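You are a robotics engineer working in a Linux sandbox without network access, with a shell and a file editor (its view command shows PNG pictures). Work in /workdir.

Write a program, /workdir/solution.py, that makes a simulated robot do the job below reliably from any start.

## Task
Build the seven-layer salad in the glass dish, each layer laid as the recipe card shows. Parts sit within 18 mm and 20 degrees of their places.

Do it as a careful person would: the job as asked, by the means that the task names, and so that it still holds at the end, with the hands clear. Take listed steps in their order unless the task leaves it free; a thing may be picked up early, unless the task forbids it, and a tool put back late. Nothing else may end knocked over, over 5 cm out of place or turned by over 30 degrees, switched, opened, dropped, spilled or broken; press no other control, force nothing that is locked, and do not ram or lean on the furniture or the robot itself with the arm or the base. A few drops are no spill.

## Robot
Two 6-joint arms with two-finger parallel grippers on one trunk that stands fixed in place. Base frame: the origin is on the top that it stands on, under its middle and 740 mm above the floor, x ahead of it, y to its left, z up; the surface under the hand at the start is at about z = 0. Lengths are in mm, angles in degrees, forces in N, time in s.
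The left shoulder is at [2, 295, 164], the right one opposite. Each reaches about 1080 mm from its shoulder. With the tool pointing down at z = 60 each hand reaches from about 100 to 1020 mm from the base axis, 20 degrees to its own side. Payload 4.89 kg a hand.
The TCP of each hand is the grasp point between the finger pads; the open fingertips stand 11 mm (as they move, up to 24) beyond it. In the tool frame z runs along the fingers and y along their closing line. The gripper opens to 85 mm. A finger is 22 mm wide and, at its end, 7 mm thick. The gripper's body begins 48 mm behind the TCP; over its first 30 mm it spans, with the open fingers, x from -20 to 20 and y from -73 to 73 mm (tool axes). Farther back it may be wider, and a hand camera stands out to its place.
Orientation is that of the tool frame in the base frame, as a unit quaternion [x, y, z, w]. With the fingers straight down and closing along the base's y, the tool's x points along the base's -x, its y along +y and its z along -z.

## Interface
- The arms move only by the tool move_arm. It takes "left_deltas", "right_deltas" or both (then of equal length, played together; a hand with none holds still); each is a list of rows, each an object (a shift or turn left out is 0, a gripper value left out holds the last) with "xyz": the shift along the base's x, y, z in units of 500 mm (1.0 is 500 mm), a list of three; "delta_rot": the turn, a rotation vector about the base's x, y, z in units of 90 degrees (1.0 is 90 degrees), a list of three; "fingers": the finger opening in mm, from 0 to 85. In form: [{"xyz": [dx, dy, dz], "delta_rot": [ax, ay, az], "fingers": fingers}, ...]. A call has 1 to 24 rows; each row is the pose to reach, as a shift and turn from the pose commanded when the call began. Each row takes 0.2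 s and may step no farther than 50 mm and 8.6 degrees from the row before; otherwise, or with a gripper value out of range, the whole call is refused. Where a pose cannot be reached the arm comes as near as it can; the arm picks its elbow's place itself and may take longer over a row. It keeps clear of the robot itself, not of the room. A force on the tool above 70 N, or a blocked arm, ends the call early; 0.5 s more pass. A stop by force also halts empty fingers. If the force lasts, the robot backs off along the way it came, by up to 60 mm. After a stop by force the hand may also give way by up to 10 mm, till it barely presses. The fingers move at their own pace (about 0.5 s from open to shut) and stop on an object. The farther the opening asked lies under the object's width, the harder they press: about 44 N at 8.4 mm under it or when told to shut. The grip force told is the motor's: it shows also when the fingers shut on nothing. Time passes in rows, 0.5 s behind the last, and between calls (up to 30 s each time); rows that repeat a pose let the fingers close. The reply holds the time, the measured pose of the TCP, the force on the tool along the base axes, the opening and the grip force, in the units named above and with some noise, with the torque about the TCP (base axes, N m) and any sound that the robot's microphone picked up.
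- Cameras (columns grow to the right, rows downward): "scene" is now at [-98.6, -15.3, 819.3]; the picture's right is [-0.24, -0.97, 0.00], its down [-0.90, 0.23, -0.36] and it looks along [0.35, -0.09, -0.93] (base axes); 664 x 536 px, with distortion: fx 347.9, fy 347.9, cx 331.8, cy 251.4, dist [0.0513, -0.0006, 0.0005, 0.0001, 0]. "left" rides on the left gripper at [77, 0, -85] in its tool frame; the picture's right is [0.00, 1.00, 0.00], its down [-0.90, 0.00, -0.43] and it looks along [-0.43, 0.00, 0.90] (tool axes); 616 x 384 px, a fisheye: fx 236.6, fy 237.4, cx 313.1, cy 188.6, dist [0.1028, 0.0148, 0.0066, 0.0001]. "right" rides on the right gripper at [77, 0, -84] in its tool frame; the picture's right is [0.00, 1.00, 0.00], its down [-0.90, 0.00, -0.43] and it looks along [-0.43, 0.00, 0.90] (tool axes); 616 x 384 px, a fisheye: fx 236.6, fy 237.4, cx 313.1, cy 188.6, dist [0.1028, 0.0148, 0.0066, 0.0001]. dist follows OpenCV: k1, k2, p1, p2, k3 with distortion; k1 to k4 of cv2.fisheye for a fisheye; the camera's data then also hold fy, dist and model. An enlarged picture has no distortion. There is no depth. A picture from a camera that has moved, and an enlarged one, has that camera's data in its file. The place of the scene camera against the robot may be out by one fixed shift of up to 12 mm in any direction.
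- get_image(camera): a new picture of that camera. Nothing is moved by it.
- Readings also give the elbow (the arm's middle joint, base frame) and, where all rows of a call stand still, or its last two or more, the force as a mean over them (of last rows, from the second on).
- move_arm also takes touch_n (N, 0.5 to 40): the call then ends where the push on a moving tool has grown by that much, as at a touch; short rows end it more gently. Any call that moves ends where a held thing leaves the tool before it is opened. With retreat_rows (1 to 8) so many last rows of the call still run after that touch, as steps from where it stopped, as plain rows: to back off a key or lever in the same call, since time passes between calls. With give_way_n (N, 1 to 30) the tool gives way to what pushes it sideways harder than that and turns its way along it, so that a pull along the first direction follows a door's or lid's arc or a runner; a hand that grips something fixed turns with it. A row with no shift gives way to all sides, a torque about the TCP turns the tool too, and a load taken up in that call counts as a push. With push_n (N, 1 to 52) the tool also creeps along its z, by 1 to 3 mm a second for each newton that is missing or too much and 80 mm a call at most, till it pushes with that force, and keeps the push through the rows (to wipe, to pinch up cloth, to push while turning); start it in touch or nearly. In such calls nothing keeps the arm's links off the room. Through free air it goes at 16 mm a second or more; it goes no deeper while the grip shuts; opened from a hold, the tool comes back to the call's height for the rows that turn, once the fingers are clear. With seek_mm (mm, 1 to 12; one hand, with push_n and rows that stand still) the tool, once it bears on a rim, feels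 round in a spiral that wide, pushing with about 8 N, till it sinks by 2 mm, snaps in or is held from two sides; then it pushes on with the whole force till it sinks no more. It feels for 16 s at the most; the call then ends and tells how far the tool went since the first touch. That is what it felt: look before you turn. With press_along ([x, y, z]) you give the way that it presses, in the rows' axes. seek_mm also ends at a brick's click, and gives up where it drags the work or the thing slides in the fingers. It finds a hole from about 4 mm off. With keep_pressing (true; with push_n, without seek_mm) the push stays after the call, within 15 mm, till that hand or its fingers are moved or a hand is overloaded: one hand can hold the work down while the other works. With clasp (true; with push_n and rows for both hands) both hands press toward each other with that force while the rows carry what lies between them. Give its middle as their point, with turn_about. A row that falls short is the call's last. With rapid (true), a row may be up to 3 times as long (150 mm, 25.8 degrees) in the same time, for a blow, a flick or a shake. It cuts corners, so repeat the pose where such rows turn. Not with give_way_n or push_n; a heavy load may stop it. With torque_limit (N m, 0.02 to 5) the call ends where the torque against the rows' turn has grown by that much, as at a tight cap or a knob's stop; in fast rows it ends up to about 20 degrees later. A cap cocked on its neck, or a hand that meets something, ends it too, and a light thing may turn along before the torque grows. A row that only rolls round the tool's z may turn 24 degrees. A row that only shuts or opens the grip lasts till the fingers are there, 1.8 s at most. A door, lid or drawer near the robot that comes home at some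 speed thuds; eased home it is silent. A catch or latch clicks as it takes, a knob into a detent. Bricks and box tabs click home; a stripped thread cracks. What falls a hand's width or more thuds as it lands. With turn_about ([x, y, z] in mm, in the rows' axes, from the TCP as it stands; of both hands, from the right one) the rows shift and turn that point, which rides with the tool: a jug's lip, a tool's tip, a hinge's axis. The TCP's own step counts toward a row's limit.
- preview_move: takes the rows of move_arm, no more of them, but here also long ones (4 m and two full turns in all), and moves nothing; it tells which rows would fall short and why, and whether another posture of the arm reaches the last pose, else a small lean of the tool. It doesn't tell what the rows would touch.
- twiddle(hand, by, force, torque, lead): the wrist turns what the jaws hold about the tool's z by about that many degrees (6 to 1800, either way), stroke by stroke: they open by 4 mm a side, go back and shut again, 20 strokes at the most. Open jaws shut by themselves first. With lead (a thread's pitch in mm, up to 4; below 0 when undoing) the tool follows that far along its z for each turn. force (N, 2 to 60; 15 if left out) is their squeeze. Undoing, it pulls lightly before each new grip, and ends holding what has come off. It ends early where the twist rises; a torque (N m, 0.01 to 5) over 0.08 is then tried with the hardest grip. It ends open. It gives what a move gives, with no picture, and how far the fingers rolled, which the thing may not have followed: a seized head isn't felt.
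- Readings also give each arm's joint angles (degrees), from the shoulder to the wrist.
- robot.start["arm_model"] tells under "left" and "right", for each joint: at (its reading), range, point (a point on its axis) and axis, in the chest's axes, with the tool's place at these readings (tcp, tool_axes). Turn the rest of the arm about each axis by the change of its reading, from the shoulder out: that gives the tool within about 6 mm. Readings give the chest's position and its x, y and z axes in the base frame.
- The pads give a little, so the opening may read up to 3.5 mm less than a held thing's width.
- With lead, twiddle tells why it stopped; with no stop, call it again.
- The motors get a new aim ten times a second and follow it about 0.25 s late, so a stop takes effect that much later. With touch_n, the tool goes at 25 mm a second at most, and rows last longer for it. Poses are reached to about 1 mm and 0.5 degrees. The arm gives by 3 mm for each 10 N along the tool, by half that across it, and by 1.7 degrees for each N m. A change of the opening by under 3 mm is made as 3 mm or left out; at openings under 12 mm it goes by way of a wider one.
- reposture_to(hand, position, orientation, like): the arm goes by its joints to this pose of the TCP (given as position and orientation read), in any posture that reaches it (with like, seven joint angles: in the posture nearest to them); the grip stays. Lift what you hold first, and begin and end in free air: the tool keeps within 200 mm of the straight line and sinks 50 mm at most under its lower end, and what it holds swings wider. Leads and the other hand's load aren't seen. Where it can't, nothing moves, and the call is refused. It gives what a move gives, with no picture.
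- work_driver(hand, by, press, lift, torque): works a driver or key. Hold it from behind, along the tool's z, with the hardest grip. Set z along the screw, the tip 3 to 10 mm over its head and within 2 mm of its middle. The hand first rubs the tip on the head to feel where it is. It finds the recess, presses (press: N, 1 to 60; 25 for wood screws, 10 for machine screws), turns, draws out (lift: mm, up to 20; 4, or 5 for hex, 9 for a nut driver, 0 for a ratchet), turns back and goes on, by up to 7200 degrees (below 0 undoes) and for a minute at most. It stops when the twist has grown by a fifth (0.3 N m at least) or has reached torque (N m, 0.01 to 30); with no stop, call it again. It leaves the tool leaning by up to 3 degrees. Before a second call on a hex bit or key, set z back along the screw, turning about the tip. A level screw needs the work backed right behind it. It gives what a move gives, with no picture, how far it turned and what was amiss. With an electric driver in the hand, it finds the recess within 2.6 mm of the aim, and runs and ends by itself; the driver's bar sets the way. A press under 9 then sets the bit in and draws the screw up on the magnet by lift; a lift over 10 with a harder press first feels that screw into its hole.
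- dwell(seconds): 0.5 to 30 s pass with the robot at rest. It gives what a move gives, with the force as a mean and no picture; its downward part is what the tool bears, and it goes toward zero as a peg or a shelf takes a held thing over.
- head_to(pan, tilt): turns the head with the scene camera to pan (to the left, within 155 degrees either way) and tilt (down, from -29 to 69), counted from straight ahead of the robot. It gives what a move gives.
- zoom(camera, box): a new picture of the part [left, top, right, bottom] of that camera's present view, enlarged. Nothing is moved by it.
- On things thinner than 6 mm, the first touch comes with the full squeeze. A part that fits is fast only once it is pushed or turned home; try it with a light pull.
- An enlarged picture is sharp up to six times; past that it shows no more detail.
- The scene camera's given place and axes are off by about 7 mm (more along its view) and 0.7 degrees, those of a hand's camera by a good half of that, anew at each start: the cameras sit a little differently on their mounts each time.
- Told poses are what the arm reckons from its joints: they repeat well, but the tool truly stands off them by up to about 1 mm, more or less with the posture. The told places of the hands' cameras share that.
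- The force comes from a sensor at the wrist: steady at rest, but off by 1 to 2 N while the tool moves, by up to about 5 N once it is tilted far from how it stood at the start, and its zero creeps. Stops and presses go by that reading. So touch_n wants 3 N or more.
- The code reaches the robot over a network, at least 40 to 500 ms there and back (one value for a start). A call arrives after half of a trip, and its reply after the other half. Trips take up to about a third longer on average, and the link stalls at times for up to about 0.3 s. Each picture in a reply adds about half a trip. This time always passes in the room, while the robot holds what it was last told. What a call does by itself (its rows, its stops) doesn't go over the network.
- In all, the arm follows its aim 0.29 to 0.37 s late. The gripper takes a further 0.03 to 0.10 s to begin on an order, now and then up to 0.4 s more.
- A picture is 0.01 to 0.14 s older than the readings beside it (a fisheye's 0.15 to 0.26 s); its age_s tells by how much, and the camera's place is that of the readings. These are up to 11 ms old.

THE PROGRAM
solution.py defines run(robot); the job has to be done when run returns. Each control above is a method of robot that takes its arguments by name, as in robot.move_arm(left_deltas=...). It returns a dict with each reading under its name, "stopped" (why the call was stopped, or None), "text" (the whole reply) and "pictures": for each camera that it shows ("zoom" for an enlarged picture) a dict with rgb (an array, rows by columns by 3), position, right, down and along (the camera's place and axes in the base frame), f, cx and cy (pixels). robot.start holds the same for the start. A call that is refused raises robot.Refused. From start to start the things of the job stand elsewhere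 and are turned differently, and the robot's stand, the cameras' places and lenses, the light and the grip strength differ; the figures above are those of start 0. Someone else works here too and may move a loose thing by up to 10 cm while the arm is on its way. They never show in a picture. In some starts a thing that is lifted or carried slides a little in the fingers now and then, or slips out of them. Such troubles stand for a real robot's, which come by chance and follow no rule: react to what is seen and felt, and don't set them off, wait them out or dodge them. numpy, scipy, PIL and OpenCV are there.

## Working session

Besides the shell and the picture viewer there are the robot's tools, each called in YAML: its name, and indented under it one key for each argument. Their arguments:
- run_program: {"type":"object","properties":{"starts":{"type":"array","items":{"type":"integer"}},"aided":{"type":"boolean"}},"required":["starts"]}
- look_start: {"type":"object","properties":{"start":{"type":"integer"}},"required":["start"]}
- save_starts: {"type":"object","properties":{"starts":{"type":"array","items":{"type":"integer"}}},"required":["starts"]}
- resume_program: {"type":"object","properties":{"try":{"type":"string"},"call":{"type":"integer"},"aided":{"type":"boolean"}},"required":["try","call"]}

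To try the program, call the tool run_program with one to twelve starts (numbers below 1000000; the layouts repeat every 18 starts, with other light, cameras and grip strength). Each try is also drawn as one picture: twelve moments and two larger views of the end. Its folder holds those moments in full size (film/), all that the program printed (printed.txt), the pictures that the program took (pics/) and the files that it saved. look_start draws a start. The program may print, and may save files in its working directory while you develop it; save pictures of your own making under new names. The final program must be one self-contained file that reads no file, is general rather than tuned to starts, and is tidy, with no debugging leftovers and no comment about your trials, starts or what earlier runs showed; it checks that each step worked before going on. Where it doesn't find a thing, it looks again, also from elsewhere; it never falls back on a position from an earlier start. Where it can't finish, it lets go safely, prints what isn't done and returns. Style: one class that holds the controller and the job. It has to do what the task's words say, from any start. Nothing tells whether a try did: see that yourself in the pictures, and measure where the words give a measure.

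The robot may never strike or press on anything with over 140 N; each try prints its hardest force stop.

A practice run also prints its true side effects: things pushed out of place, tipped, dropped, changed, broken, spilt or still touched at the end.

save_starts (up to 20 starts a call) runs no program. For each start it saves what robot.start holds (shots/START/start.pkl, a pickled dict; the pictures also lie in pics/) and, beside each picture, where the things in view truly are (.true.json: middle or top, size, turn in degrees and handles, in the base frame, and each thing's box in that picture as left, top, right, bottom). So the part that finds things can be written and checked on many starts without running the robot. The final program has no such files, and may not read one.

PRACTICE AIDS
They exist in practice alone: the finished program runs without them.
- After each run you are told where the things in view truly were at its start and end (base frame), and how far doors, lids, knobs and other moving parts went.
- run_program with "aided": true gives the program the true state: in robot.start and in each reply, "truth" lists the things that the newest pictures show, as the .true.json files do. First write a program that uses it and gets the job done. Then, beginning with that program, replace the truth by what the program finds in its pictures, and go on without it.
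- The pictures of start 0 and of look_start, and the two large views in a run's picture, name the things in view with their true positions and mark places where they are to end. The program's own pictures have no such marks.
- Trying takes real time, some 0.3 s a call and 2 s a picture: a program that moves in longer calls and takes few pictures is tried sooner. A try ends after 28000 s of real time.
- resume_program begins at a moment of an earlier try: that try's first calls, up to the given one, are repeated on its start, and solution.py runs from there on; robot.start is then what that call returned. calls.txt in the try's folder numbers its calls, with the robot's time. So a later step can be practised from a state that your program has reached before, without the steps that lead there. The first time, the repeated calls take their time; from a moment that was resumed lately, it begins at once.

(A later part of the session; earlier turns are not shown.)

```bash
cd /workdir; ls; wc -l src/*; cat dev/mk.sh; ls tries 2>/dev/null | tail -20
```

```text
dev
pics
runs
shots
solution.py
src
start0
tmp
  308 src/10_head.py
  232 src/20_vision.py
  781 src/30_job.py
 1321 total
#!/bin/bash
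cd /workdir; cat src/*.py > solution.py; [ "$1" = final ] || cat dev/hook.py >> solution.py; python3 -c "import ast;ast.parse(open('solution.py').read())" && wc -l solution.py
```

```bash
cd /workdir; cat src/10_head.py; cat src/20_vision.py | head -330
```

```text
"""Builds the seven-layer salad in the glass dish, as the recipe card shows it.

A pose is (x, y, z, yaw, pitch, roll) in mm and degrees. A piece's x axis is its
long way. A hand's frame has z against the fingers, y along their closing line
and the camera on its -x side, so that a pose with no turn points straight down.
"""
from functools import cache
from itertools import product
from types import SimpleNamespace as Record

import cv2
import numpy as np
from scipy.optimize import least_squares
from scipy.spatial import ConvexHull
from scipy.spatial.transform import Rotation


# ------------------------------------------------------------------ geometry

def at(x=0.0, y=0.0, z=0.0, yaw=0.0, pitch=0.0, roll=0.0):
    return np.array([x, y, z, yaw, pitch, roll], float)


def frame(pose):
    """The 4 x 4 matrix of a pose."""
    matrix = np.eye(4)
    matrix[:3, :3] = Rotation.from_euler("ZYX", pose[3:], degrees=True).as_matrix()
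    matrix[:3, 3] = pose[:3]
    return matrix


def pose_of(matrix):
    return np.r_[matrix[:3, 3], Rotation.from_matrix(matrix[:3, :3]).as_euler("ZYX", degrees=True)]


def carry(matrix, points):
    return np.asarray(points, float) @ matrix[:3, :3].T + matrix[:3, 3]


def compose(*poses):
    """Each pose taken in the frame of the one before."""
    return pose_of(np.linalg.multi_dot([np.eye(4), *map(frame, poses)]))


def inverse(pose):
    return pose_of(np.linalg.inv(frame(pose)))


def upright(pose):
    return pose * (1, 1, 1, 1, 0, 0)


def wrap(angle, period=360):
    return (angle + period / 2) % period - period / 2


def tilt_of(pose):
    return np.degrees(np.arccos(np.clip(frame(pose)[2, 2], -1, 1)))


def apart(one, other):
    """The distance between two poses or points, seen from above."""
    return np.hypot(one[0] - other[0], one[1] - other[1])


def path_through(way, step, turn):
    """Poses from the first of `way` through the others, at most `step` mm and `turn` degrees apart."""
    path = []
    for start, end in zip(way, way[1:]):
        yaw, pitch, roll = np.abs(end - start)[3:]
        count = np.ceil(max(np.linalg.norm((end - start)[:3]) / step, np.hypot(yaw + roll, pitch) / turn) - 0.02)
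        path += list(np.linspace(start, end, int(count) + 1)[1:])
    return path or [way[-1]]


def turns_along(start, path):
    """The rotation vectors from the start to each pose; they run on past a half turn."""
    turns, last = [], np.array([0.0, 0.0, 0.0, 1.0])
    for pose in path:
        quaternion = Rotation.from_matrix(frame(pose)[:3, :3] @ frame(start)[:3, :3].T).as_quat()
        last = quaternion * np.copysign(1, quaternion @ last)
        sine = np.linalg.norm(last[:3]) + 1e-12
        turns.append(last[:3] / sine * 2 * np.degrees(np.arctan2(sine, last[3])))
    return turns


def round_about(corners, marks):
    """The points at the shares `marks` of the way round a polygon."""
    ring = np.vstack([corners, corners[:1]]).astype(float)
    run = np.r_[0, np.cumsum(np.linalg.norm(np.diff(ring, axis=0), axis=1))]
    return np.c_[tuple(np.interp(marks * run[-1], run, column) for column in ring.T)]


def rounded(length, width, radius):
    """The corner points of a rectangle with rounded corners."""
    turns = np.radians([quarter * 90 + step * 15 for quarter in range(4) for step in range(7)])
    corners = np.repeat([[1, 1], [-1, 1], [-1, -1], [1, -1]], 7, axis=0)
    return corners * [length / 2 - radius, width / 2 - radius] + radius * np.c_[np.cos(turns), np.sin(turns)]


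def mirrored(quarter):
    """A whole outline from its first quarter."""
    half = np.vstack([quarter, np.array(quarter)[::-1] * [-1, 1]])
    return np.vstack([half, -half])


# ------------------------------------------------------- things and the recipe

def make_kind(name, corners, height, period, tilts, edges, cue, step, hue=(-9, 9), yellow=(-9, 9)):
    """Describes a kind of thing.

    corners: its outline from above, anticlockwise. period: the turn after which it looks the
    same (0 if round). tilts: how far its pitch and roll are likely to vary. edges: the heights
    over its middle of the edge that a camera sees on its far and on its near side. cue: the mix
    of redness, blueness and brightness that is higher on it than beside it, by `step` at a clear
    edge. hue, yellow: the ranges of its colour, against that of the table.
    """
    length, width = np.ptp(corners, axis=0)
    stretch = np.array([1, 3 if length > 5 * width else 1])  # the ends of a slender thing count for more
    before, outline, after = (round_about(corners * stretch, (np.arange(96) + share) / 96) / stretch
                              for share in (0.25, 0.5, 0.75))
    normals = (after - before)[:, ::-1] * [1, -1] / np.linalg.norm(after - before, axis=1, keepdims=True)
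    radius = ((length + width) / 2 - np.abs(corners).sum(axis=1).max()) / (2 - np.sqrt(2))
    face = np.vstack([np.c_[outline * share, np.full(96, edges[0])] for share in (0.25, 0.5, 0.75)])
    return Record(name=name, outline=outline, normals=normals, face=face, length=length, width=width, height=height,
                  radius=min(radius, width / 2), period=period, slack=at(20, 20, 10, 20 if period else 0, *tilts),
                  edges=edges, cue=np.float32(cue), step=step, hue=hue, yellow=yellow)


FLORET = [(30, -4), (29.8, 1.5), (27, 6), (27, 12.5), (23, 18), (17.5, 21), (12, 25.3), (5, 27.4), (-2, 26),
          (-12.5, 25.8), (-17.8, 21.3), (-19.5, 18), (-27.5, 12.5), (-29, 6), (-28.2, 1), (-30, -4),
          (-29.3, -9.5), (-23, -15), (-21.3, -20.8), (-17.5, -23), (-7.8, -19.3), (-7, -27), (6.4, -27.2),
          (7.2, -19.3), (17, -22.7), (22.5, -20), (25, -12.5)]
SLAB = mirrored([(72.2, 0), (70.3, 5), (70.2, 13), (64.5, 21.5), (60, 24.8), (51, 27), (33, 28.6), (0, 28)])
POD = [(x, y + 1.2 - 3 * (x / 35) ** 2) for x, y in mirrored([(35, 0), (33, 3), (28, 5.6), (18, 7.1), (0, 7.5)])]

LETTUCE = make_kind("lettuce", SLAB, 20, period=180, tilts=(8, 8), edges=(10, -7.5),
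                    cue=(-2, -1, 0), step=0.25, hue=(-0.42, -0.03), yellow=(0.1, 1.6))
CAULIFLOWER = make_kind("cauliflower", FLORET, 12, period=360, tilts=(8, 8), edges=(6, 6),
                        cue=(0.5, 0, 1), step=0.2, hue=(-0.2, 0.08), yellow=(-0.3, 0.8))
SHADED_CAULIFLOWER = make_kind("shaded cauliflower", FLORET, 12, period=360, tilts=(8, 8), edges=(6, -6),
                               cue=(1, 0.17, 0), step=0.06)
ONION = make_kind("onion", rounded(57, 57, 28.5), 9, period=0, tilts=(8, 8), edges=(4, -0.5),
                  cue=(1, 0.17, 0), step=0.2, hue=(0.03, 0.6), yellow=(-0.45, 0.28))
CELERY = make_kind("celery", rounded(132, 20.5, 1), 12, period=180, tilts=(5, 0), edges=(0, -4),
                   cue=(-2, -1, 0), step=0.25, hue=(-0.42, -0.12), yellow=(0.28, 1.6))
UPTURNED_CELERY = Record(**{**vars(CELERY), "edges": (6, 6)})
PEA = make_kind("pea pod", POD, 11, period=360, tilts=(5, 0), edges=(0, 0),
                cue=(-1, -0.1, 0), step=0.15, hue=(-1.2, -0.37), yellow=(0.3, 2.4))
CHEDDAR = make_kind("cheddar", rounded(120, 56, 1), 8, period=180, tilts=(8, 8), edges=(4, -4),
                    cue=(1.5, -1, 0), step=0.4, hue=(-0.03, 0.35), yellow=(0.3, 2.4))
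BACON = make_kind("bacon", rounded(124, 20.5, 1), 8, period=180, tilts=(5, 8), edges=(0, 0),
                  cue=(1, 0.4, 0), step=0.22, hue=(0.24, 1.3), yellow=(-0.1, 1.3))
DISH = make_kind("dish", rounded(182, 112, 19), 80, period=180, tilts=(0, 0), edges=(40, 40),
                 cue=(-2, 0, -1), step=0.1)
BOARD = make_kind("board", rounded(280, 230, 12), 12, period=180, tilts=(0, 0), edges=(6, 6),
                  cue=(-1, -0.17, 0), step=0.08, hue=(-0.3, -0.1), yellow=(-0.1, 0.4))
CARD = make_kind("card", rounded(305, 420, 1), 2, period=360, tilts=(2, 0), edges=(0, 0),
                 cue=(0, 0, 1), step=0.25, hue=(-0.12, 0.08), yellow=(-0.2, 0.4))

# The layers from the bottom up, with the poses of their pieces in the dish's frame.
RECIPE = [(LETTUCE, [at(z=-24)]),
          (CAULIFLOWER, [at(x=-36, z=-8), at(x=36, z=-8)]),
          (ONION, [at(x=-36, z=2.5), at(x=36, z=2.5)]),
          (CELERY, [at(y=-18, z=13), at(y=18, z=13)]),
          (PEA, [at(x=x, z=24.5, yaw=90) for x in (-42, 42, 0)]),
          (CHEDDAR, [at(z=34)]),
          (BACON, [at(y=-18, z=42), at(y=18, z=42)])]


def turn_off(kind, pose, slot):
    """How far a piece is turned from its slot; a pod does for its slot with either end ahead."""
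    return wrap(pose[3] - slot[3], 180 if kind is PEA else kind.period) if kind.period else 0


def without(things, *others):
    return [thing for thing in things if not any(thing is other for other in others)]


def shell(kind, pose, margin=0.0):
    """Points round a thing's top and bottom face, `margin` mm outside of it."""
    ring = kind.outline + margin * kind.normals
    return carry(frame(pose), np.vstack([np.c_[ring, np.full(96, side * kind.height / 2)] for side in (1, -1)]))


def distance(thing, points, wider=0):
    """How far the points lie outside of a thing, taken `wider` by some mm, or of the room under it."""
    def outside(one, other):
        return np.hypot(one.clip(0), other.clip(0)) + np.maximum(one, other).clip(max=0)

    kind, local = thing.kind, carry(np.linalg.inv(frame(thing.pose)), points)
    side = outside(*(np.abs(local[:, :2]) - [kind.length / 2, kind.width / 2] + kind.radius).T) - kind.radius
    top = local[:, 2] - kind.height / 2
    if kind is DISH:
        side -= 0.08 * top.clip(max=0)
        return np.minimum(outside(np.abs(side + 2.5) - 2.5 - wider, top), outside(side, top + 74))
    return outside(side - wider, top) - (15 if kind is CARD else 0)


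def floor_under(points, things):
    """The height of the table, or of what lies on it, under each point."""
    heights = np.zeros(len(points))
    for thing in things:
        matrix = frame(thing.pose)
        lid, normal = carry(matrix, (0, 0, -34 if thing.kind is DISH else thing.kind.height / 2)), matrix[:3, 2]
        top = lid[2] - (points[:, :2] - lid[:2]) @ normal[:2] / normal[2]
        heights = np.maximum(heights, top * (distance(thing, np.c_[points[:, :2], top - 0.5]) < 0))
    return heights


def dropped(kind, pose, things):
    """Where a piece comes to lie if it falls flat from `pose`."""
    flat = pose * (1, 1, 0, 1, 0, 0)
    return flat + at(z=np.percentile(floor_under(carry(frame(flat), kind.face), things), 70) + kind.height / 2)


def rests(kind, pose, things):
    """The poses in which a piece can rest about there, flat or leaning on an edge."""
    own = np.vstack([kind.outline * share for share in np.linspace(0.05, 0.98, 16)])
    under = carry(frame(pose), np.c_[own, np.full(len(own), -kind.height / 2)])
    floor = np.c_[under[:, :2] - pose[:2], floor_under(under, things)]
    facets = ConvexHull(np.vstack([floor, (0, 0, -99)]), qhull_options="QJ").equations
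    facets = facets[facets[:, 2] > 0.7]
    planes = -facets[:, [0, 1, 3]] / facets[:, 2:3]
    weights = [(0, 0, 1), (3, 0, 1), (-3, 0, 1), (0, 3, 1), (0, -3, 1)]  # where its weight may bear
    for slope_x, slope_y, height in np.unique(planes[(planes @ np.transpose(weights)).argmin(axis=0)].round(2), axis=0):
        x, y, z = frame(at(yaw=-pose[3]))[:3, :3] @ (-slope_x, -slope_y, 1)
        stretch = np.linalg.norm((x, y, z))
        tilts = np.degrees([np.arctan(x), -np.arcsin(y / stretch)])
        yield at(*pose[:2], height + stretch * kind.height / 2, pose[3], *tilts)


def clearance(points, things, wider=0):
    """How near the points come to the table or to one of the things, 30 mm at the most."""
    low, high = points.min(axis=0) - 30, points.max(axis=0) + 30
    near = [thing for thing in things if np.linalg.norm(thing.pose[:3] - thing.pose[:3].clip(low, high))
            < np.hypot(thing.kind.length, thing.kind.width) / 2 + thing.kind.height / 2]
    return min([30, points[:, 2].min()] + [distance(thing, points, wider).min() for thing in near])


# ----------------------------------------------------------------- the robot

SIDES = {"left": 1, "right": -1}
TOOL_AXES = np.diag([-1.0, 1.0, -1.0])  # the tool's axes in the hand's frame
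CAMERA = np.array([-77.0, 0.0, 85.0])  # the camera's place in the hand's frame


def finger_reach(opening):
    """How far the fingertips stand beyond the TCP: they swing down as they close."""
    return np.sqrt(57.5 ** 2 - (opening / 2 - 5.5) ** 2) - 33


@cache
def hand_parts(opening):
    """Points on the fingers' parts and the palm, then on the camera and the wrist, in the hand's frame."""
    def prism(back, front, corners, count):
        ring = np.vstack([corners, round_about(corners, np.arange(count) / count)])
        return np.vstack([np.c_[np.full(len(ring), x), ring] for x in np.linspace(back, front, 4)])

    tip = np.array([opening / 2, -finger_reach(opening)])
    finger = [prism(-11, 11, tip + [(0, 0), (7.5, 0), (7.5, 38), (0, 38)], 14),
              prism(-14, 14, tip + [(2, 38), (7, 19), (12, 24), (13, 37), (30, 49), (30, 57), (2, 52)], 18),
              prism(-20, 20, np.array([tip + (2, 44), tip + (31, 54), (63 + opening / 14, 62 + opening / 4), (13, 82)]), 24)]
    box = np.array([(-1, 0), (1, 0), (1, 1), (-1, 1)])
    return [*finger, *(part * [1, -1, 1] for part in finger), prism(-30, 30, box * (43, 75) + (0, 57), 24),
            prism(-110, -40, box * (28, 55) + (0, 66), 20), prism(-48, 48, box * (48, 170) + (0, 130), 16)]


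def hand_points(opening):
    return np.vstack(hand_parts(round(opening)))


def from_base(hand, point):
    """The way from an arm's base axis to a point, seen from above."""
    return point[..., :2] - [60, 420 * SIDES[hand]]


def off_bases(points):
    """How near the points come to the axis of either arm's base."""
    return min(np.linalg.norm(from_base(hand, points), axis=-1).min() for hand in SIDES)


def heading(hand, pose):
    """The hand's yaw at which its last joint stands in the middle of its range."""
    x, y = from_base(hand, carry(frame(pose), (0, 0, 242)))
    return np.degrees(np.arctan2(y, x) + SIDES[hand] * np.arcsin(133 / max(np.hypot(x, y), 140)))


def unwound(hand, pose):
    """The same pose with the yaw that the last joint allows."""
    middle = heading(hand, pose)
    return np.r_[pose[:3], middle + wrap(pose[3] - middle), pose[4:]]


def may_reach(hand, pose):
    """A rough test that spares the robot poses that are plainly out of reach."""
    wrist = carry(frame(pose), (0, 0, 242))
    out = np.linalg.norm(from_base(hand, wrist))
    return (245 < out and np.hypot(out - 110, wrist[2] - 164) < 808 and off_bases(wrist) > 140
            and abs(wrap(pose[3] - heading(hand, pose))) < 168 and tilt_of(pose) < 55)


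def detour(hand, start, goal):
    """The poses to go by where the straight way would bring the wrist too near an arm's base."""
    way = path_through([unwound(hand, start), unwound(hand, goal)], 40, 20)
    if all(may_reach(hand, pose) for pose in way[:-1]):
        return []
    return [unwound(hand, np.r_[400, pose[1], 230, pose[3:]]) for pose in (start, goal)]


# -------------------------------------------------------------------- vision

SEEN = 0.35  # the share of its outline that must show for a thing to count as seen


def tones(rgb):
    """Redness, blueness and brightness as logarithms, so that shade only adds to them."""
    red, green, blue = np.log(rgb.astype(np.float32) + 6).transpose(2, 0, 1)
    return np.dstack([red - green, blue - green, green])


def view_of(picture):
    """A picture as tones, with its camera's place and lens, and a mask of what it shows clearly."""
    place = np.eye(4)
    place[:3, :3] = Rotation.from_matrix(np.c_[picture["right"], picture["down"], picture["along"]]).as_matrix()
    place[:3, 3] = picture["position"]
    return Record(tones=tones(picture["rgb"]), clear=np.ones(picture["rgb"].shape[:2], np.float32), place=place,
                  focal=np.array([picture["f"], picture.get("fy", picture["f"])]),
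                  centre=np.array([picture["cx"], picture["cy"]]), fisheye=picture.get("model") == "fisheye",
                  bends=picture.get("dist", np.zeros(4)))


def project(view, points, place=None):
    """The pixels of the points, and how many pixels a millimetre takes there."""
    place = view.place if place is None else place
    seen = (np.asarray(points, float) - place[:3, 3]) @ place[:3, :3]
    across, depth = np.linalg.norm(seen[..., :2], axis=-1) + 1e-9, np.maximum(seen[..., 2], 1.0)
    if view.fisheye:
        ray, bends, depth = np.arctan2(across, seen[..., 2]), view.bends, np.hypot(across, depth)
    else:
        ray, bends = np.minimum(across / depth, 3), view.bends[:2]
    radius = ray * np.polyval(np.r_[bends[::-1], 1], ray ** 2)
    return seen[..., :2] * (radius / across)[..., None] * view.focal + view.centre, view.focal[0] / depth


def sample(image, pixels, outside=None):
    pixels = np.float32(pixels)
    border = cv2.BORDER_REPLICATE if outside is None else cv2.BORDER_CONSTANT
    return cv2.remap(image, pixels[..., 0], pixels[..., 1], cv2.INTER_LINEAR, None, border, outside or 0)


def in_sight(view, pixels):
    return sample(view.clear, pixels[None], 0)[0] > 0.99


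def copied(view):
    """The same view with a mask of its own."""
    return Record(**{**vars(view), "clear": view.clear.copy()})


def hide(view, points):
    """Marks what lies behind the hull of the points as out of sight."""
    hull = cv2.convexHull(np.int32(project(view, points)[0].clip(-9000, 9000)))
    cv2.fillConvexPoly(view.clear, hull, 0)


def merge(views, scale=1.2):
    """Joins views from one point, the later over the earlier, into one that looks straight down."""
    place = np.array([[0, -1, 0, 0], [-1, 0, 0, 0], [0, 0, -1, 0], [0, 0, 0, 1]], float)
    place[:3, 3] = views[0].place[:3, 3]
    ahead, aside = np.arange(1150, -200, -1 / scale), np.arange(750, -750, -1 / scale)
    ground = np.dstack([*np.meshgrid(ahead, aside, indexing="ij"), np.zeros((len(ahead), len(aside)))])
    merged = np.zeros(ground.shape, np.float32)
    for view in views:
        pixels = project(view, ground)[0]
        share = sample(cv2.blur(view.clear, (41, 41), borderType=cv2.BORDER_CONSTANT) * 2 - 1, pixels, 0).clip(0, 1)
        merged += share[..., None] * (sample(view.tones, pixels) - merged)
    return Record(tones=merged, clear=np.ones(ground.shape[:2], np.float32), place=place,
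                  focal=np.full(2, scale * place[2, 3]), fisheye=False, bends=np.zeros(4),
                  centre=scale * np.array([aside[0] - place[1, 3], ahead[0] - place[0, 3]]))


def silhouette(kind, pose, view):
    """The points of a thing's edge that the camera sees, in the thing's own frame."""
    eye = carry(np.linalg.inv(frame(pose)), view.place[:3, 3])
    facing = ((eye[:2] - kind.outline) * kind.normals).sum(axis=1) > 0
    return np.c_[kind.outline, np.where(facing, kind.edges[1], kind.edges[0])]


def find_edges(kind, pose, view, reach):
    """Looks up to `reach` mm to both sides of the expected outline for the real edge."""
    points, matrix = silhouette(kind, pose, view), frame(pose)
    pixels, scales = project(view, carry(matrix, points))
    sideways = np.c_[kind.normals[:, ::-1] * [-1, 1], np.zeros(len(points))]
    along = project(view, carry(matrix, points + sideways))[0] - pixels
    along /= np.linalg.norm(along, axis=1, keepdims=True) + 1e-9
    out = along[:, ::-1] * [-1, 1]
    scale = np.median(scales)
    blur = max(1.3, 0.55 * scale)
    offsets = np.arange(-int(2 * reach * scale + 6 * blur), int(2 * reach * scale + 6 * blur) + 1) / 2
    cue = view.tones @ kind.cue
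    spread = min(3.0, kind.length / 50) * scale
    lines = pixels[:, None] + offsets[:, None] * out[:, None]
    profile = np.mean([sample(cue, lines + shift * spread * along[:, None]) for shift in np.linspace(-1, 1, 5)], 0)
    taps = np.arange(-int(6 * blur), int(6 * blur) + 1) / 2
    kernel = -taps * np.exp(-0.5 * (taps / blur) ** 2)
    steps = cv2.filter2D(profile, -1, kernel[None] / kernel.clip(0).sum()) / kind.step
    merit = np.sqrt(steps.clip(0)) * np.exp(-0.5 * (offsets / (reach * scale)) ** 2)
    peaks = (steps >= np.roll(steps, 1, 1)) & (steps >= np.roll(steps, -1, 1)) & (np.abs(offsets) <= reach * scale)
    best = (merit * peaks).argmax(axis=1)
    rows = np.arange(len(points))
    shown = in_sight(view, pixels)
    weight = steps[rows, best].clip(0, 1) * peaks[rows, best] * shown
    return Record(points=points, out=out, found=lines[rows, best], weight=weight, shown=shown,
                  miss=np.abs(offsets[best]) / scale, scale=scale)


def fit(kind, pose, views, slack, reaches=(5, 3, 2), mount_slack=(0,) * 6):
    """Fits a thing's pose to its edges in the views, near `pose` by the `slack` of each value.

    With a mount_slack it also finds how the camera sits off its told place, and corrects the views.
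    """
    slack = np.r_[slack, mount_slack].astype(float)
    free, start = slack > 0, np.r_[pose, np.zeros(6)]
    state, told = start.copy(), [view.place for view in views]

    def misfit(values, edges):
        state[free] = values
        matrix, mount = frame(state[:6]), frame(state[6:])
        misses = [(values - start[free]) / slack[free]]
        for view, place, edge in zip(views, told, edges):
            pixels = project(view, carry(matrix, edge.points), place @ mount)[0]
            miss = ((pixels - edge.found) * edge.out).sum(axis=1) / edge.scale
            misses.append(edge.weight * miss / (1 + (miss / (0.2 * reach + 0.4)) ** 2) ** 0.35)
        return np.concatenate(misses)

    for reach in reaches:
        edges = [find_edges(kind, state[:6], view, reach) for view in views]
        state[free] = least_squares(misfit, state[free], args=(edges,), max_nfev=15).x
        for view, place in zip(views, told):
            view.place = place @ frame(state[6:])
    return state[:6].copy()


def coloured(kind, shades):
    """Where the tones are those of the kind."""
    hue, yellow = shades[..., 0] + 0.17 * shades[..., 1], -shades[..., 1]
    return (kind.hue[0] < hue) & (hue < kind.hue[1]) & (kind.yellow[0] < yellow) & (yellow < kind.yellow[1])


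def shows_colour(kind, pose, view):
    """Whether a thing's face has its colour there; the brightest part may be washed out and is left out."""
    pixels = project(view, carry(frame(pose), kind.face))[0]
    shades = sample(view.tones, pixels[None])[0][in_sight(view, pixels)]
    return len(shades) >= 20 and coloured(kind, np.median(shades[shades[:, 2] <= np.percentile(shades[:, 2], 65)], axis=0))


def edge_share(kind, pose, view, band=1.5, part=slice(None)):
    """How much of the outline, or of a part of it, shows as an edge: from 0 to 1."""
    edge = find_edges(kind, pose, view, 3)
    on_edge, shown = (edge.weight * np.exp(-(edge.miss / max(band, band / edge.scale)) ** 4))[part], edge.shown[part]
    return float(on_edge.sum() / max(shown.sum(), 0.6 * len(shown)))


def support(kind, pose, view, band=1.5):
    """How well a view bears out a thing at that pose: its edges count, if the colour is right."""
    return edge_share(kind, pose, view, band) if shows_colour(kind, pose, view) else 0.0


def groove(pose, view):
    """How much darker a celery stick is in its middle than at both edges, as it is with its hollow side up."""
    face = np.dstack(np.meshgrid(np.arange(-48, 49, 8), np.arange(-10, 10.1, 0.5), [0]))
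    shades = sample(view.tones, project(view, carry(frame(pose), face))[0])[..., 2]
    across = np.convolve(np.median(shades - shades.mean(axis=0), axis=1), np.ones(5) / 5, "valid")
    return min(across[:9].max(), across[-9:].max()) - across[9:-9].min()


def search(kind, view, pose, radius, cell, swing, count):
    """Slides and turns the outline round `pose` on a grid; gives the likeliest poses."""
    size = np.hypot(kind.length, kind.width) / 2
    half = min(swing, kind.period / 2)
    turns = np.linspace(-half, half, 2 * int(np.ceil(half / np.degrees(2 * cell / size))) + 1)
    inner, margin = int(radius / cell), int(size / cell) + 4
    axis = np.arange(-inner - margin, inner + margin + 1) * cell
    grid = np.dstack(np.meshgrid(axis + pose[0], axis + pose[1], indexing="ij"))
    smooth = cv2.GaussianBlur(view.tones, (0, 0), max(0.7, 0.45 * cell * project(view, pose[:3])[1]))

    @cache
    def plan_at(level):
        pixels = project(view, np.dstack([grid, np.full(grid.shape[:2], level)]))[0]
        return sample(smooth, pixels), sample(view.clear, pixels, 0)

    @cache
    def edge_map(level, heading):
        shades, clear = plan_at(level)
        slope_x, slope_y = np.gradient(shades @ kind.cue * 2 / kind.step)
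        cos, sin = np.float32([np.cos(heading * np.pi / 12), np.sin(heading * np.pi / 12)])
        falling = -(slope_x * cos + slope_y * sin) - np.abs(slope_y * cos - slope_x * sin)
        falling = np.sqrt(falling.clip(0, 1.5)) * clear
        return 0.3 * falling + 0.7 * cv2.dilate(falling, np.ones((3, 3)))

    def under(image, point):
        row, column = np.rint((point[:2] - pose[:2]) / cell).astype(int) + margin
        return image[row:row + 2 * inner + 1, column:column + 2 * inner + 1]

    shades, clear = plan_at(pose[2] + kind.edges[0])
    colour = coloured(kind, cv2.GaussianBlur(shades, (0, 0), 2 / cell)) * clear
    best, best_turn = np.zeros((2, 2 * inner + 1, 2 * inner + 1), np.float32)
    for turn in turns:
        turned = pose + at(yaw=turn)
        normals = kind.normals @ frame(turned)[:2, :2].T
        headings = np.rint(np.arctan2(normals[:, 1], normals[:, 0]) * 12 / np.pi).astype(int) % 24
        score = sum(under(edge_map(round(point[2] / 3) * 3, heading), point) for point, heading
                    in zip(carry(frame(turned), silhouette(kind, turned, view)), headings)) / len(headings)
        face = carry(frame(turned), kind.face[::9])
        score *= np.minimum(1, sum(under(colour, point) for point in face) / (0.6 * len(face)))
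        best_turn[score > best] = turn
        best = np.maximum(best, score)
    poses = []
    while len(poses) < count and best.max() > 0.2:
        row, column = np.unravel_index(best.argmax(), best.shape)
        poses.append(pose + at((row - inner) * cell, (column - inner) * cell, yaw=best_turn[row, column]))
        taken = (carry(frame(poses[-1]), kind.face)[:, :2] - pose[:2]) / cell + inner
        cv2.fillConvexPoly(best, cv2.convexHull(np.int32(np.rint(taken[:, ::-1]))), 0)
    return poses


def detect(kind, view, guess, radius, count=1, swing=180):
    """Up to `count` things of a kind round the guess, the clearest first."""
    cell = np.clip(radius / 50, 1.5, 2.5) * (2 if kind.width > 200 else 1)
    poses = [fit(kind, pose, [view], kind.slack, (3 * cell, 2.5 * cell, 4, 2.5))
             for pose in search(kind, view, guess, radius, cell, swing, count + 3)]
    view, found = copied(view), []
    while poses and len(found) < count:
        scores = [support(kind, pose, view) for pose in poses]
        if max(scores) < SEEN:
            break
        found.append(Record(kind=kind, pose=poses.pop(np.argmax(scores)), score=max(scores)))
        hide(view, shell(kind, found[-1].pose, 3))
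    return found
```

```bash
cd /workdir; sed -n 1,400p src/30_job.py
```

```text
# ------------------------------------------------------------------- the job

class SaladMaker:
    """One arm works while the other is swung back. A step that fails raises RuntimeError."""

    def __init__(self, robot):
        self.robot = robot
        self.readings = dict(robot.start)
        self.hand = None  # the hand that is out over the table
        self.whites = {}  # the tones of the table in each camera
        self.mounts = {}  # how each hand camera sits off its told place
        self.scene_shift = at()  # what the scene camera's places lack
        self.dish = Record(kind=DISH, pose=at(280, 0, 40, -45))  # the middle of the search, till it is found
        self.dish_lost = True
        self.card = None
        self.boards, self.loose = [], []
        self.laid = []  # the pieces that are in their places, in the dish's frame
        self.held = None  # the grip on the piece between the fingers, its pose in the hand's frame
        self.unchecked = None  # the piece that has left the fingers and has not been looked for yet
        self.stiffness = 5.0  # the grip's force for each mm that the fingers are kept from closing
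        self.searches = 0  # how many there have been since a piece was last taken

    # ---- moving

    def pose(self):
        turn = Rotation.from_quat(self.readings[f"{self.hand}_orientation"]).as_matrix() @ TOOL_AXES
        angles = Rotation.from_matrix(turn).as_euler("ZYX", degrees=True)
        return unwound(self.hand, np.r_[self.readings[f"{self.hand}_position"], angles])

    def opening(self):
        return self.readings[f"{self.hand}_width"]

    def rows(self, path, **more):
        """The poses of a path as the rows of a call for the working hand."""
        now = self.pose()
        return {f"{self.hand}_deltas": [
            {"xyz": ((pose - now)[:3] / 500).tolist(), "delta_rot": (turn / 90).tolist(), **more}
            for pose, turn in zip(path, turns_along(now, path))]}

    def move(self, *way, step=45, feel=False, **more):
        """Moves through the poses. With `feel` it ends at a touch, and tells whether it met none."""
        path = path_through([self.pose(), *(unwound(self.hand, pose) for pose in way)], step, 8.2)
        path.append(path[-1])
        guard = {"touch_n": 4} if feel else {}
        for part in (path[first:first + 21] for first in range(0, len(path), 21)):
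            self.readings.update(self.robot.move_arm(**self.rows(part, **more), **guard))
            self.check_load()
            if self.readings["stopped"]:
                if feel:
                    return False
                raise RuntimeError(self.readings["stopped"])
            if np.linalg.norm((self.pose() - part[-1])[:3]) > 8:
                raise RuntimeError(f"the {self.hand} arm fell short")
        return True

    def set_fingers(self, opening):
        rows = self.rows([self.pose()] * 2, fingers=float(np.clip(opening, 0, 85)))
        self.readings.update(self.robot.move_arm(**rows))

    def holds(self, kind):
        """Whether the fingers press on something; a low reading is taken a second time."""
        force, least = f"{self.hand}_finger_force", 0.8 if kind is CHEDDAR else 2
        if self.readings[force] < least:
            self.readings[force] = self.robot.dwell(seconds=0.5)[force]
        return self.readings[force] >= least

    def check_load(self):
        if self.held and not self.holds(self.held.kind):
            raise RuntimeError(f"the {self.give_up_load().kind.name} slipped out")

    def give_up_load(self):
        """Takes the held piece to lie under the hand from now on."""
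        piece = self.held.piece
        piece.pose = dropped(piece.kind, compose(self.pose(), self.held.pose), without(self.obstacles(), self.card))
        self.loose.append(piece)
        self.held, self.unchecked = None, piece
        return piece

    def obstacles(self, but=None):
        laid = [Record(kind=piece.kind, pose=compose(self.dish.pose, piece.pose)) for piece in self.laid]
        return without([self.dish, self.card, *self.boards, *self.loose, *laid], None, but)

    def reaches(self, *way):
        """Asks the robot whether the arm can go through these poses."""
        path = path_through([self.pose(), *(unwound(self.hand, pose) for pose in way)], 500, 60)
        return "every row is in reach" in self.robot.preview_move(**self.rows(path[:24]))["text"]

    def route(self, goal, *beyond):
        """A free way to the goal that the arm can go and then go on from, or None."""
        start, goal, things = self.pose(), unwound(self.hand, goal), self.obstacles()
        points = hand_points(self.opening())
        if self.held:
            sunk = [shell(self.held.kind, self.held.pose - at(z=sag)) for sag in (0, 25)]  # it may hang askew
            points = np.vstack([points, *sunk])
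        needed = min(15, *(clearance(carry(frame(pose), points), things) - 2 for pose in (start, goal)))
        over_start, over_goal = (pose + at(z=max(0, 160 - pose[2])) for pose in (start, goal))
        hub = (280, 0, 230)
        for way in ([goal], [over_start, *detour(self.hand, over_start, over_goal), over_goal, goal],
                    [over_start, np.r_[hub, start[3:]], np.r_[hub, goal[3:]], over_goal, goal]):
            if all(clearance(carry(frame(pose), points), things) >= needed
                   for pose in path_through([start, *way], 20, 10)) and self.reaches(*way, *beyond):
                return way
        return None

    def travel(self, goal, **more):
        way = self.route(goal)
        if way is None:
            raise RuntimeError(f"the {self.hand} hand has no free way")
        self.move(*way, **more)

    def way_back(self):
        """The poses from the table's front to behind the arm's base."""
        side = SIDES[self.hand]
        return [at(x, y * side, 300, yaw * side) for x, y, yaw in ((200, 170, -45), (0, 160, -85), (-420, 260, -145))]

    def park(self):
        """Swings the working arm back, out of the other's way and the scene camera's view."""
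        if self.hand:
            gate, *behind = self.way_back()
            self.move(*(self.route(gate) or [self.pose() + at(z=100), gate]), *behind)
            self.hand = None

    def use(self, hand):
        if hand != self.hand:
            self.park()
            self.hand = hand
            self.move(*self.way_back()[1::-1], fingers=85.0)

    def clear_table(self):
        """Takes both hands from where they start to behind their bases."""
        for hand, side in SIDES.items():
            self.hand = hand
            self.move(self.pose() + at(z=max(0, 330 - self.pose()[2])), at(380, 280 * side, 330, -15 * side))
        for hand in SIDES:
            self.hand = hand
            self.move(*self.way_back())
        self.hand = None

    # ---- seeing

    def balance(self, camera, views):
        """Takes the table's colour out of the views; it is measured the first time."""
        if camera not in self.whites:
            ground = np.array(list(product(range(0, 600, 10), range(-500, 500, 10), [0])))
            for thing in self.obstacles():
                ground = ground[distance(thing, ground) > 25]
            seen = [(view, project(view, ground)[0]) for view in views]
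            shades = np.vstack([sample(view.tones, pixels[None])[0][in_sight(view, pixels)] for view, pixels in seen])
            lit = shades[shades[:, 2] >= np.percentile(shades[:, 2], 60)]
            self.whites[camera] = np.median(lit, axis=0) * np.float32([1, 1, 0])
        for view in views:
            view.tones -= self.whites[camera]

    def picture(self):
        """The working hand's view, less what its own fingers hide."""
        view = view_of(self.robot.get_image(camera=self.hand)["pictures"][self.hand])
        view.place = view.place @ self.mounts.get(self.hand, np.eye(4))
        for part in hand_parts(round(self.opening()))[:-2]:
            hide(view, carry(frame(self.pose()), part))
        return view

    def look(self):
        view = self.picture()
        self.balance(self.hand, [view])
        return view

    def survey(self):
        """Finds everything that is not laid yet in enlarged pictures of the scene camera."""
        self.park()
        views = [view_of(self.robot.get_image(camera="scene")["pictures"]["scene"])]
        for spot in product((100, 370), (-350, 0, 350), [0]):
            middle, scale = project(views[0], spot)
            box = (middle + np.outer([-200, 200], [scale, scale])).clip(0, views[0].clear.shape[::-1])
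            views.append(view_of(self.robot.zoom(camera="scene", box=box.astype(int).ravel().tolist())["pictures"]["zoom"]))
        view = merge(views)
        self.balance("scene", [view])

        def find(kind, guess, radius, count=1, swing=180):
            things, eye = detect(kind, view, guess, radius, count, swing), view.place[:3, 3]
            for thing in things:
                hide(view if kind is not BOARD else beside_boards, shell(kind, thing.pose, 3))
                thing.pose[:3] += (thing.pose[:3] - eye) * (guess[2] - thing.pose[2]) / (thing.pose[2] - eye[2])
                thing.pose += self.scene_shift
            return things

        self.card, = find(CARD, at(560, 0, 133, pitch=-60), 250, swing=25) or [self.card]
        whole, beside_boards = view, copied(view)
        self.boards = find(BOARD, at(250, 0, 6), 560, count=2)
        view = beside_boards
        for dish in find(DISH, at(280, 0, 40), 320):
            self.dish.pose, self.dish_lost = self.same_way(dish.pose), False
            hide(whole, shell(DISH, self.dish.pose - self.scene_shift, -6))
        view = whole
        strays = [piece for piece in self.loose if self.in_dish(piece)]
        known, self.loose = self.loose, list(strays)
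        for kind, slots in RECIPE:
            count = len(slots) - sum(piece.kind is kind for piece in self.laid + strays)
            for piece in find(kind, at(250, 0, 9 + kind.height / 2), 640, count) if count > 0 else []:
                same = [old for old in known if old.kind is kind and apart(old.pose, piece.pose) < 30]
                piece.setbacks, piece.upturned = same[0].setbacks if same else [], False
                self.loose.append(piece)

    def sweep(self, kind):
        """Goes over the table with the hands' cameras till the dish or a piece of the kind shows."""
        for hand, side in SIDES.items():
            self.use(hand)
            for x, y in ((120, 100), (400, 120), (400, 420), (300, 640)):
                if not self.stand(at(x + out, y * side, 270, yaw) for out in (0, 60) for yaw in (0, -45 * side)):
                    continue
                view = self.look()
                piece = Record(kind=kind, pose=at(x, y * side, 9 + kind.height / 2), setbacks=[], upturned=False)
                if kind is DISH:
                    for dish in detect(DISH, self.beside_boards(view), at(x, y * side, 40), 260):
                        if dish.score > 0.55 and abs(dish.pose[2] - 40) < 12:
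                            self.dish.pose, self.dish_lost = self.same_way(dish.pose), False
                            return
                elif self.refine(piece, [view], 260) and not self.in_dish(piece):
                    self.loose.append(piece)
                    return

    def search_for(self, kind):
        """Searches with the scene camera and with the hands' cameras by turns."""
        self.searches += 1
        if self.searches % 2:
            self.survey()
        else:
            self.sweep(kind)

    def same_way(self, pose):
        """A pose of the dish, upright on the table and with the same end ahead as it was known."""
        known = self.dish.pose[3]
        return at(*pose[:2], DISH.height / 2, known + wrap(pose[3] - known, 180))

    def in_dish(self, piece):
        x, y, _ = np.abs(carry(np.linalg.inv(frame(self.dish.pose)), piece.pose[:3]))
        return x < DISH.length / 2 and y < DISH.width / 2

    def stand(self, poses):
        """Goes to the first of the poses that is free and in reach; tells whether there was one."""
        points, things = hand_points(self.opening()), self.obstacles()
        free = (pose for pose in poses
                if may_reach(self.hand, pose) and clearance(carry(frame(pose), points), things) > 18)
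        refused = []
        for pose in free:
            if all(np.linalg.norm(pose - other) > 45 for other in refused):
                way = self.route(pose)
                if way:
                    return self.move(*way)
                refused.append(pose)
                if len(refused) > 9:
                    break
        return False

    def look_at(self, thing, aside=0, height=135):
        """A view of the whole thing from above, the camera about `aside` along the thing's y."""
        spots = np.array(list(product(range(-125, 126, 25), range(-125, 126, 25), (height, height + 45))), float)
        outline = shell(thing.kind, at(z=thing.pose[2]))[:96:4]
        options = []
        for turn in range(0, 360, 45):
            axes = frame(at(yaw=turn))[:3, :3]
            eyes = spots + axes @ CAMERA
            ahead, across, down = ((outline - eyes[:, None]) @ axes * (1, 1, -1)).transpose(2, 0, 1)
            lost = ((ahead < -0.25 * down) | (ahead > 0.78 * down) | (np.abs(across) > down)).mean(axis=1)
            swing = abs(unwound(self.hand, at(*thing.pose[:2], height, thing.pose[3] + turn))[3] - self.pose()[3])
            costs = (900 * lost + 2 * np.abs(eyes[:, 1] - aside) + 150 * np.abs((ahead / down).mean(axis=1) - 0.27)
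                     + spots[:, 2] + swing / 3 + 40 * (turn % 180 > 0))
            options += [(cost, *spot, turn) for cost, spot, share in zip(costs, spots, lost) if share < 0.3]
        ground = thing.pose * (1, 1, 0, 1, 0, 0)
        if not self.stand(compose(ground, at(*option[1:])) for option in sorted(options)):
            raise RuntimeError(f"the {self.hand} hand cannot get a view of the {thing.kind.name}")
        return self.look()

    def calibrate(self):
        """Finds the dish and the true place of the hand's camera from views on four sides."""
        side, views = SIDES[self.hand], []
        for yaw, pitch, roll in ((45, 0, 0), (-15, 15, 0), (-75, 0, 15), (-135, -15, 0)):
            aim = at(*self.dish.pose[:2], 60, yaw * side, pitch, roll)
            if self.stand(compose(aim + at(yaw=turn), at(x=15, z=rise)) for rise in (120, 170) for turn in (0, 20, -20)):
                views.append(self.picture())
        if len(views) < 3:
            raise RuntimeError(f"the {self.hand} hand cannot get round the dish")
        self.balance(self.hand, views)
        found = [self.same_way(dish.pose) for view in views for dish in detect(DISH, view, self.dish.pose, 130, 1, 40)]
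        told, pose = views[0].place, np.median(found or [self.dish.pose], axis=0)
        pose = fit(DISH, pose, views, at(20, 20, yaw=10), (8, 5, 3, 2, 1.5), at(4, 4, 4, 0.5, 0.5, 0.5))
        if np.median([support(DISH, pose, view) for view in views]) < 0.5:
            self.dish_lost = True
            raise RuntimeError("the dish is not where it was seen")
        if not self.mounts and apart(pose, self.dish.pose) < 50:
            self.scene_shift = at(*(pose - self.dish.pose)[:2])
            for thing in self.obstacles():
                thing.pose = thing.pose + self.scene_shift
        self.mounts[self.hand] = np.linalg.inv(told) @ views[0].place
        self.dish.pose = pose

    def beside_boards(self, view):
        """The view without the boards, whose corners look much like the dish's."""
        view = copied(view)
        for board in self.boards:
            hide(view, shell(BOARD, board.pose, 5))
        return view

    def track_dish(self, view):
        """Brings the dish's pose up to date; tells whether the view shows it clearly."""
        pose, nudged = self.dish.pose, fit(DISH, self.dish.pose, [view], at(20, 20, yaw=10), (4, 3, 2))
        score = support(DISH, pose, view, 2.5)
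        if support(DISH, nudged, view) > score + 0.06:
            score, pose = support(DISH, nudged, view), nudged
        if score < 0.75:
            for moved in detect(DISH, self.beside_boards(view), pose, 120, swing=45):
                if moved.score > score + 0.15:
                    score, pose = moved.score, self.same_way(moved.pose)
        if score >= 0.63:
            self.dish.pose = pose
        return score >= 0.63

    def find_dish(self, turned):
        """A view of the dish's rim, from aside if a wide piece hides it; the hand is turned as in `turned`."""
        spots = [(0, 105), (0, 155), (80, 120), (-80, 120), (0, 205), (100, 220), (-100, 220), (0, 255)]
        wide = self.held and self.held.kind.length > 100 and self.held.kind.width > 50
        for aside, rise in spots[2 if wide else 0:]:
            known = self.dish.pose
            aim = compose(np.r_[known[:2], 80, turned[3:]], at(37, aside, rise))
            view = self.look() if self.stand([aim]) else self.look_at(self.dish, aside, rise + 85)
            if self.held:
                self.track_held(view)
            if self.track_dish(view) and apart(known, self.dish.pose) < 15:
                return view
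        self.dish_lost = True
        raise RuntimeError("the dish is not where it was seen")

    def track_held(self, view):
        """Brings the pose of the held piece up to date and hides it in the view; tells how well it shows."""
        kind = SHADED_CAULIFLOWER if self.held.kind is CAULIFLOWER else self.held.kind
        hand, own, known = frame(self.pose()), copied(view), self.held.pose
        own.place = np.linalg.inv(hand) @ view.place
        slack, ends = at(8, 1, yaw=10 * (kind is SHADED_CAULIFLOWER)), np.abs(kind.normals[:, 0]) > 0.7

        def merit(pose, band=1.5):
            shown = edge_share(kind, pose, own, band) + edge_share(kind, pose, own, band, ends)
            return shown / 2 - 0.01 * apart(pose, known)

        best = max((fit(kind, known + at(x=shift), [own], slack, (7, 4, 2.5)) for shift in (0, -8, 8)), key=merit)
        if merit(best) > max(0.5, merit(known, 2.5) + 0.12):
            self.held.pose = best
        hide(view, carry(hand, shell(kind, self.held.pose, 3.5)))
        return max(merit(best), merit(known, 2.5))

    def masked(self, view, piece):
        """The view without the things that could be taken for the piece."""
        view = copied(view)
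        for thing in without(self.obstacles(but=piece), self.dish, *self.boards):
            below = thing.kind is not piece.kind and self.in_dish(thing) and self.in_dish(piece)
            same = apart(thing.pose, piece.pose) < 15 and not self.in_dish(thing)
            if not (below or same):
                hide(view, shell(thing.kind, thing.pose))
        return view

    def refine(self, piece, views, radius=0):
        """Fits a piece to the views, and tells whether they show it.

        It is looked for at its last place and, unless it shows clearly there, up to `radius` away.
        """
        kind, views = piece.kind, [self.masked(view, piece) for view in views]
        found = detect(kind, views[-1], upright(piece.pose), 22, swing=180 if kind is CAULIFLOWER else 20)
        score = max([0.38] + [near.score for near in found])
        if radius and score < 0.75:
            farther = detect(kind, views[-1], upright(piece.pose), radius)
            found = [far for far in farther if far.score > score + 0.12] or found
        if not found:
            return False

        def merit(pose, band=1.0):
            return np.mean([support(kind, pose, view, band) for view in views])

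        def freed(pose):
            return fit(kind, pose, views, kind.slack * [1, 1, 1, 1, 2, 2], (8, 5, 3, 2, 1.5))

        turns = range(0, 360, 180 if kind is PEA else 20 if kind is CAULIFLOWER else 360)
        free = max((freed(found[0].pose + at(yaw=turn)) for turn in turns), key=lambda pose: merit(pose, 0.7))
        piece.upturned = kind is CELERY and np.mean([groove(free, view) for view in views]) > 0.15
        if piece.upturned:
            kind = UPTURNED_CELERY
            free = freed(free - at(z=6))
        if min(support(kind, free, view) for view in views) < SEEN:
            return False
        lower = [thing for thing in without(self.obstacles(but=piece), self.card) if thing.kind.width > 100
                 or thing.pose[2] < free[2] - 6 or self.in_dish(thing) and thing.kind is not piece.kind]
        borne = max((fit(kind, pose, views, kind.slack * (1, 1, 0, 1, 0, 0)) for pose in rests(kind, free, lower)),
                    key=merit)
        piece.pose = free if free[2] > 0 and merit(free, 2.2) > merit(borne, 2.2) + 0.17 else borne
        return True

    def inspect(self, piece):
        """Measures a piece and what lies round it from two sides; tells whether it is there."""
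        views = [self.look_at(piece, -55)]
        if not self.refine(piece, views, 130):
            return False
```

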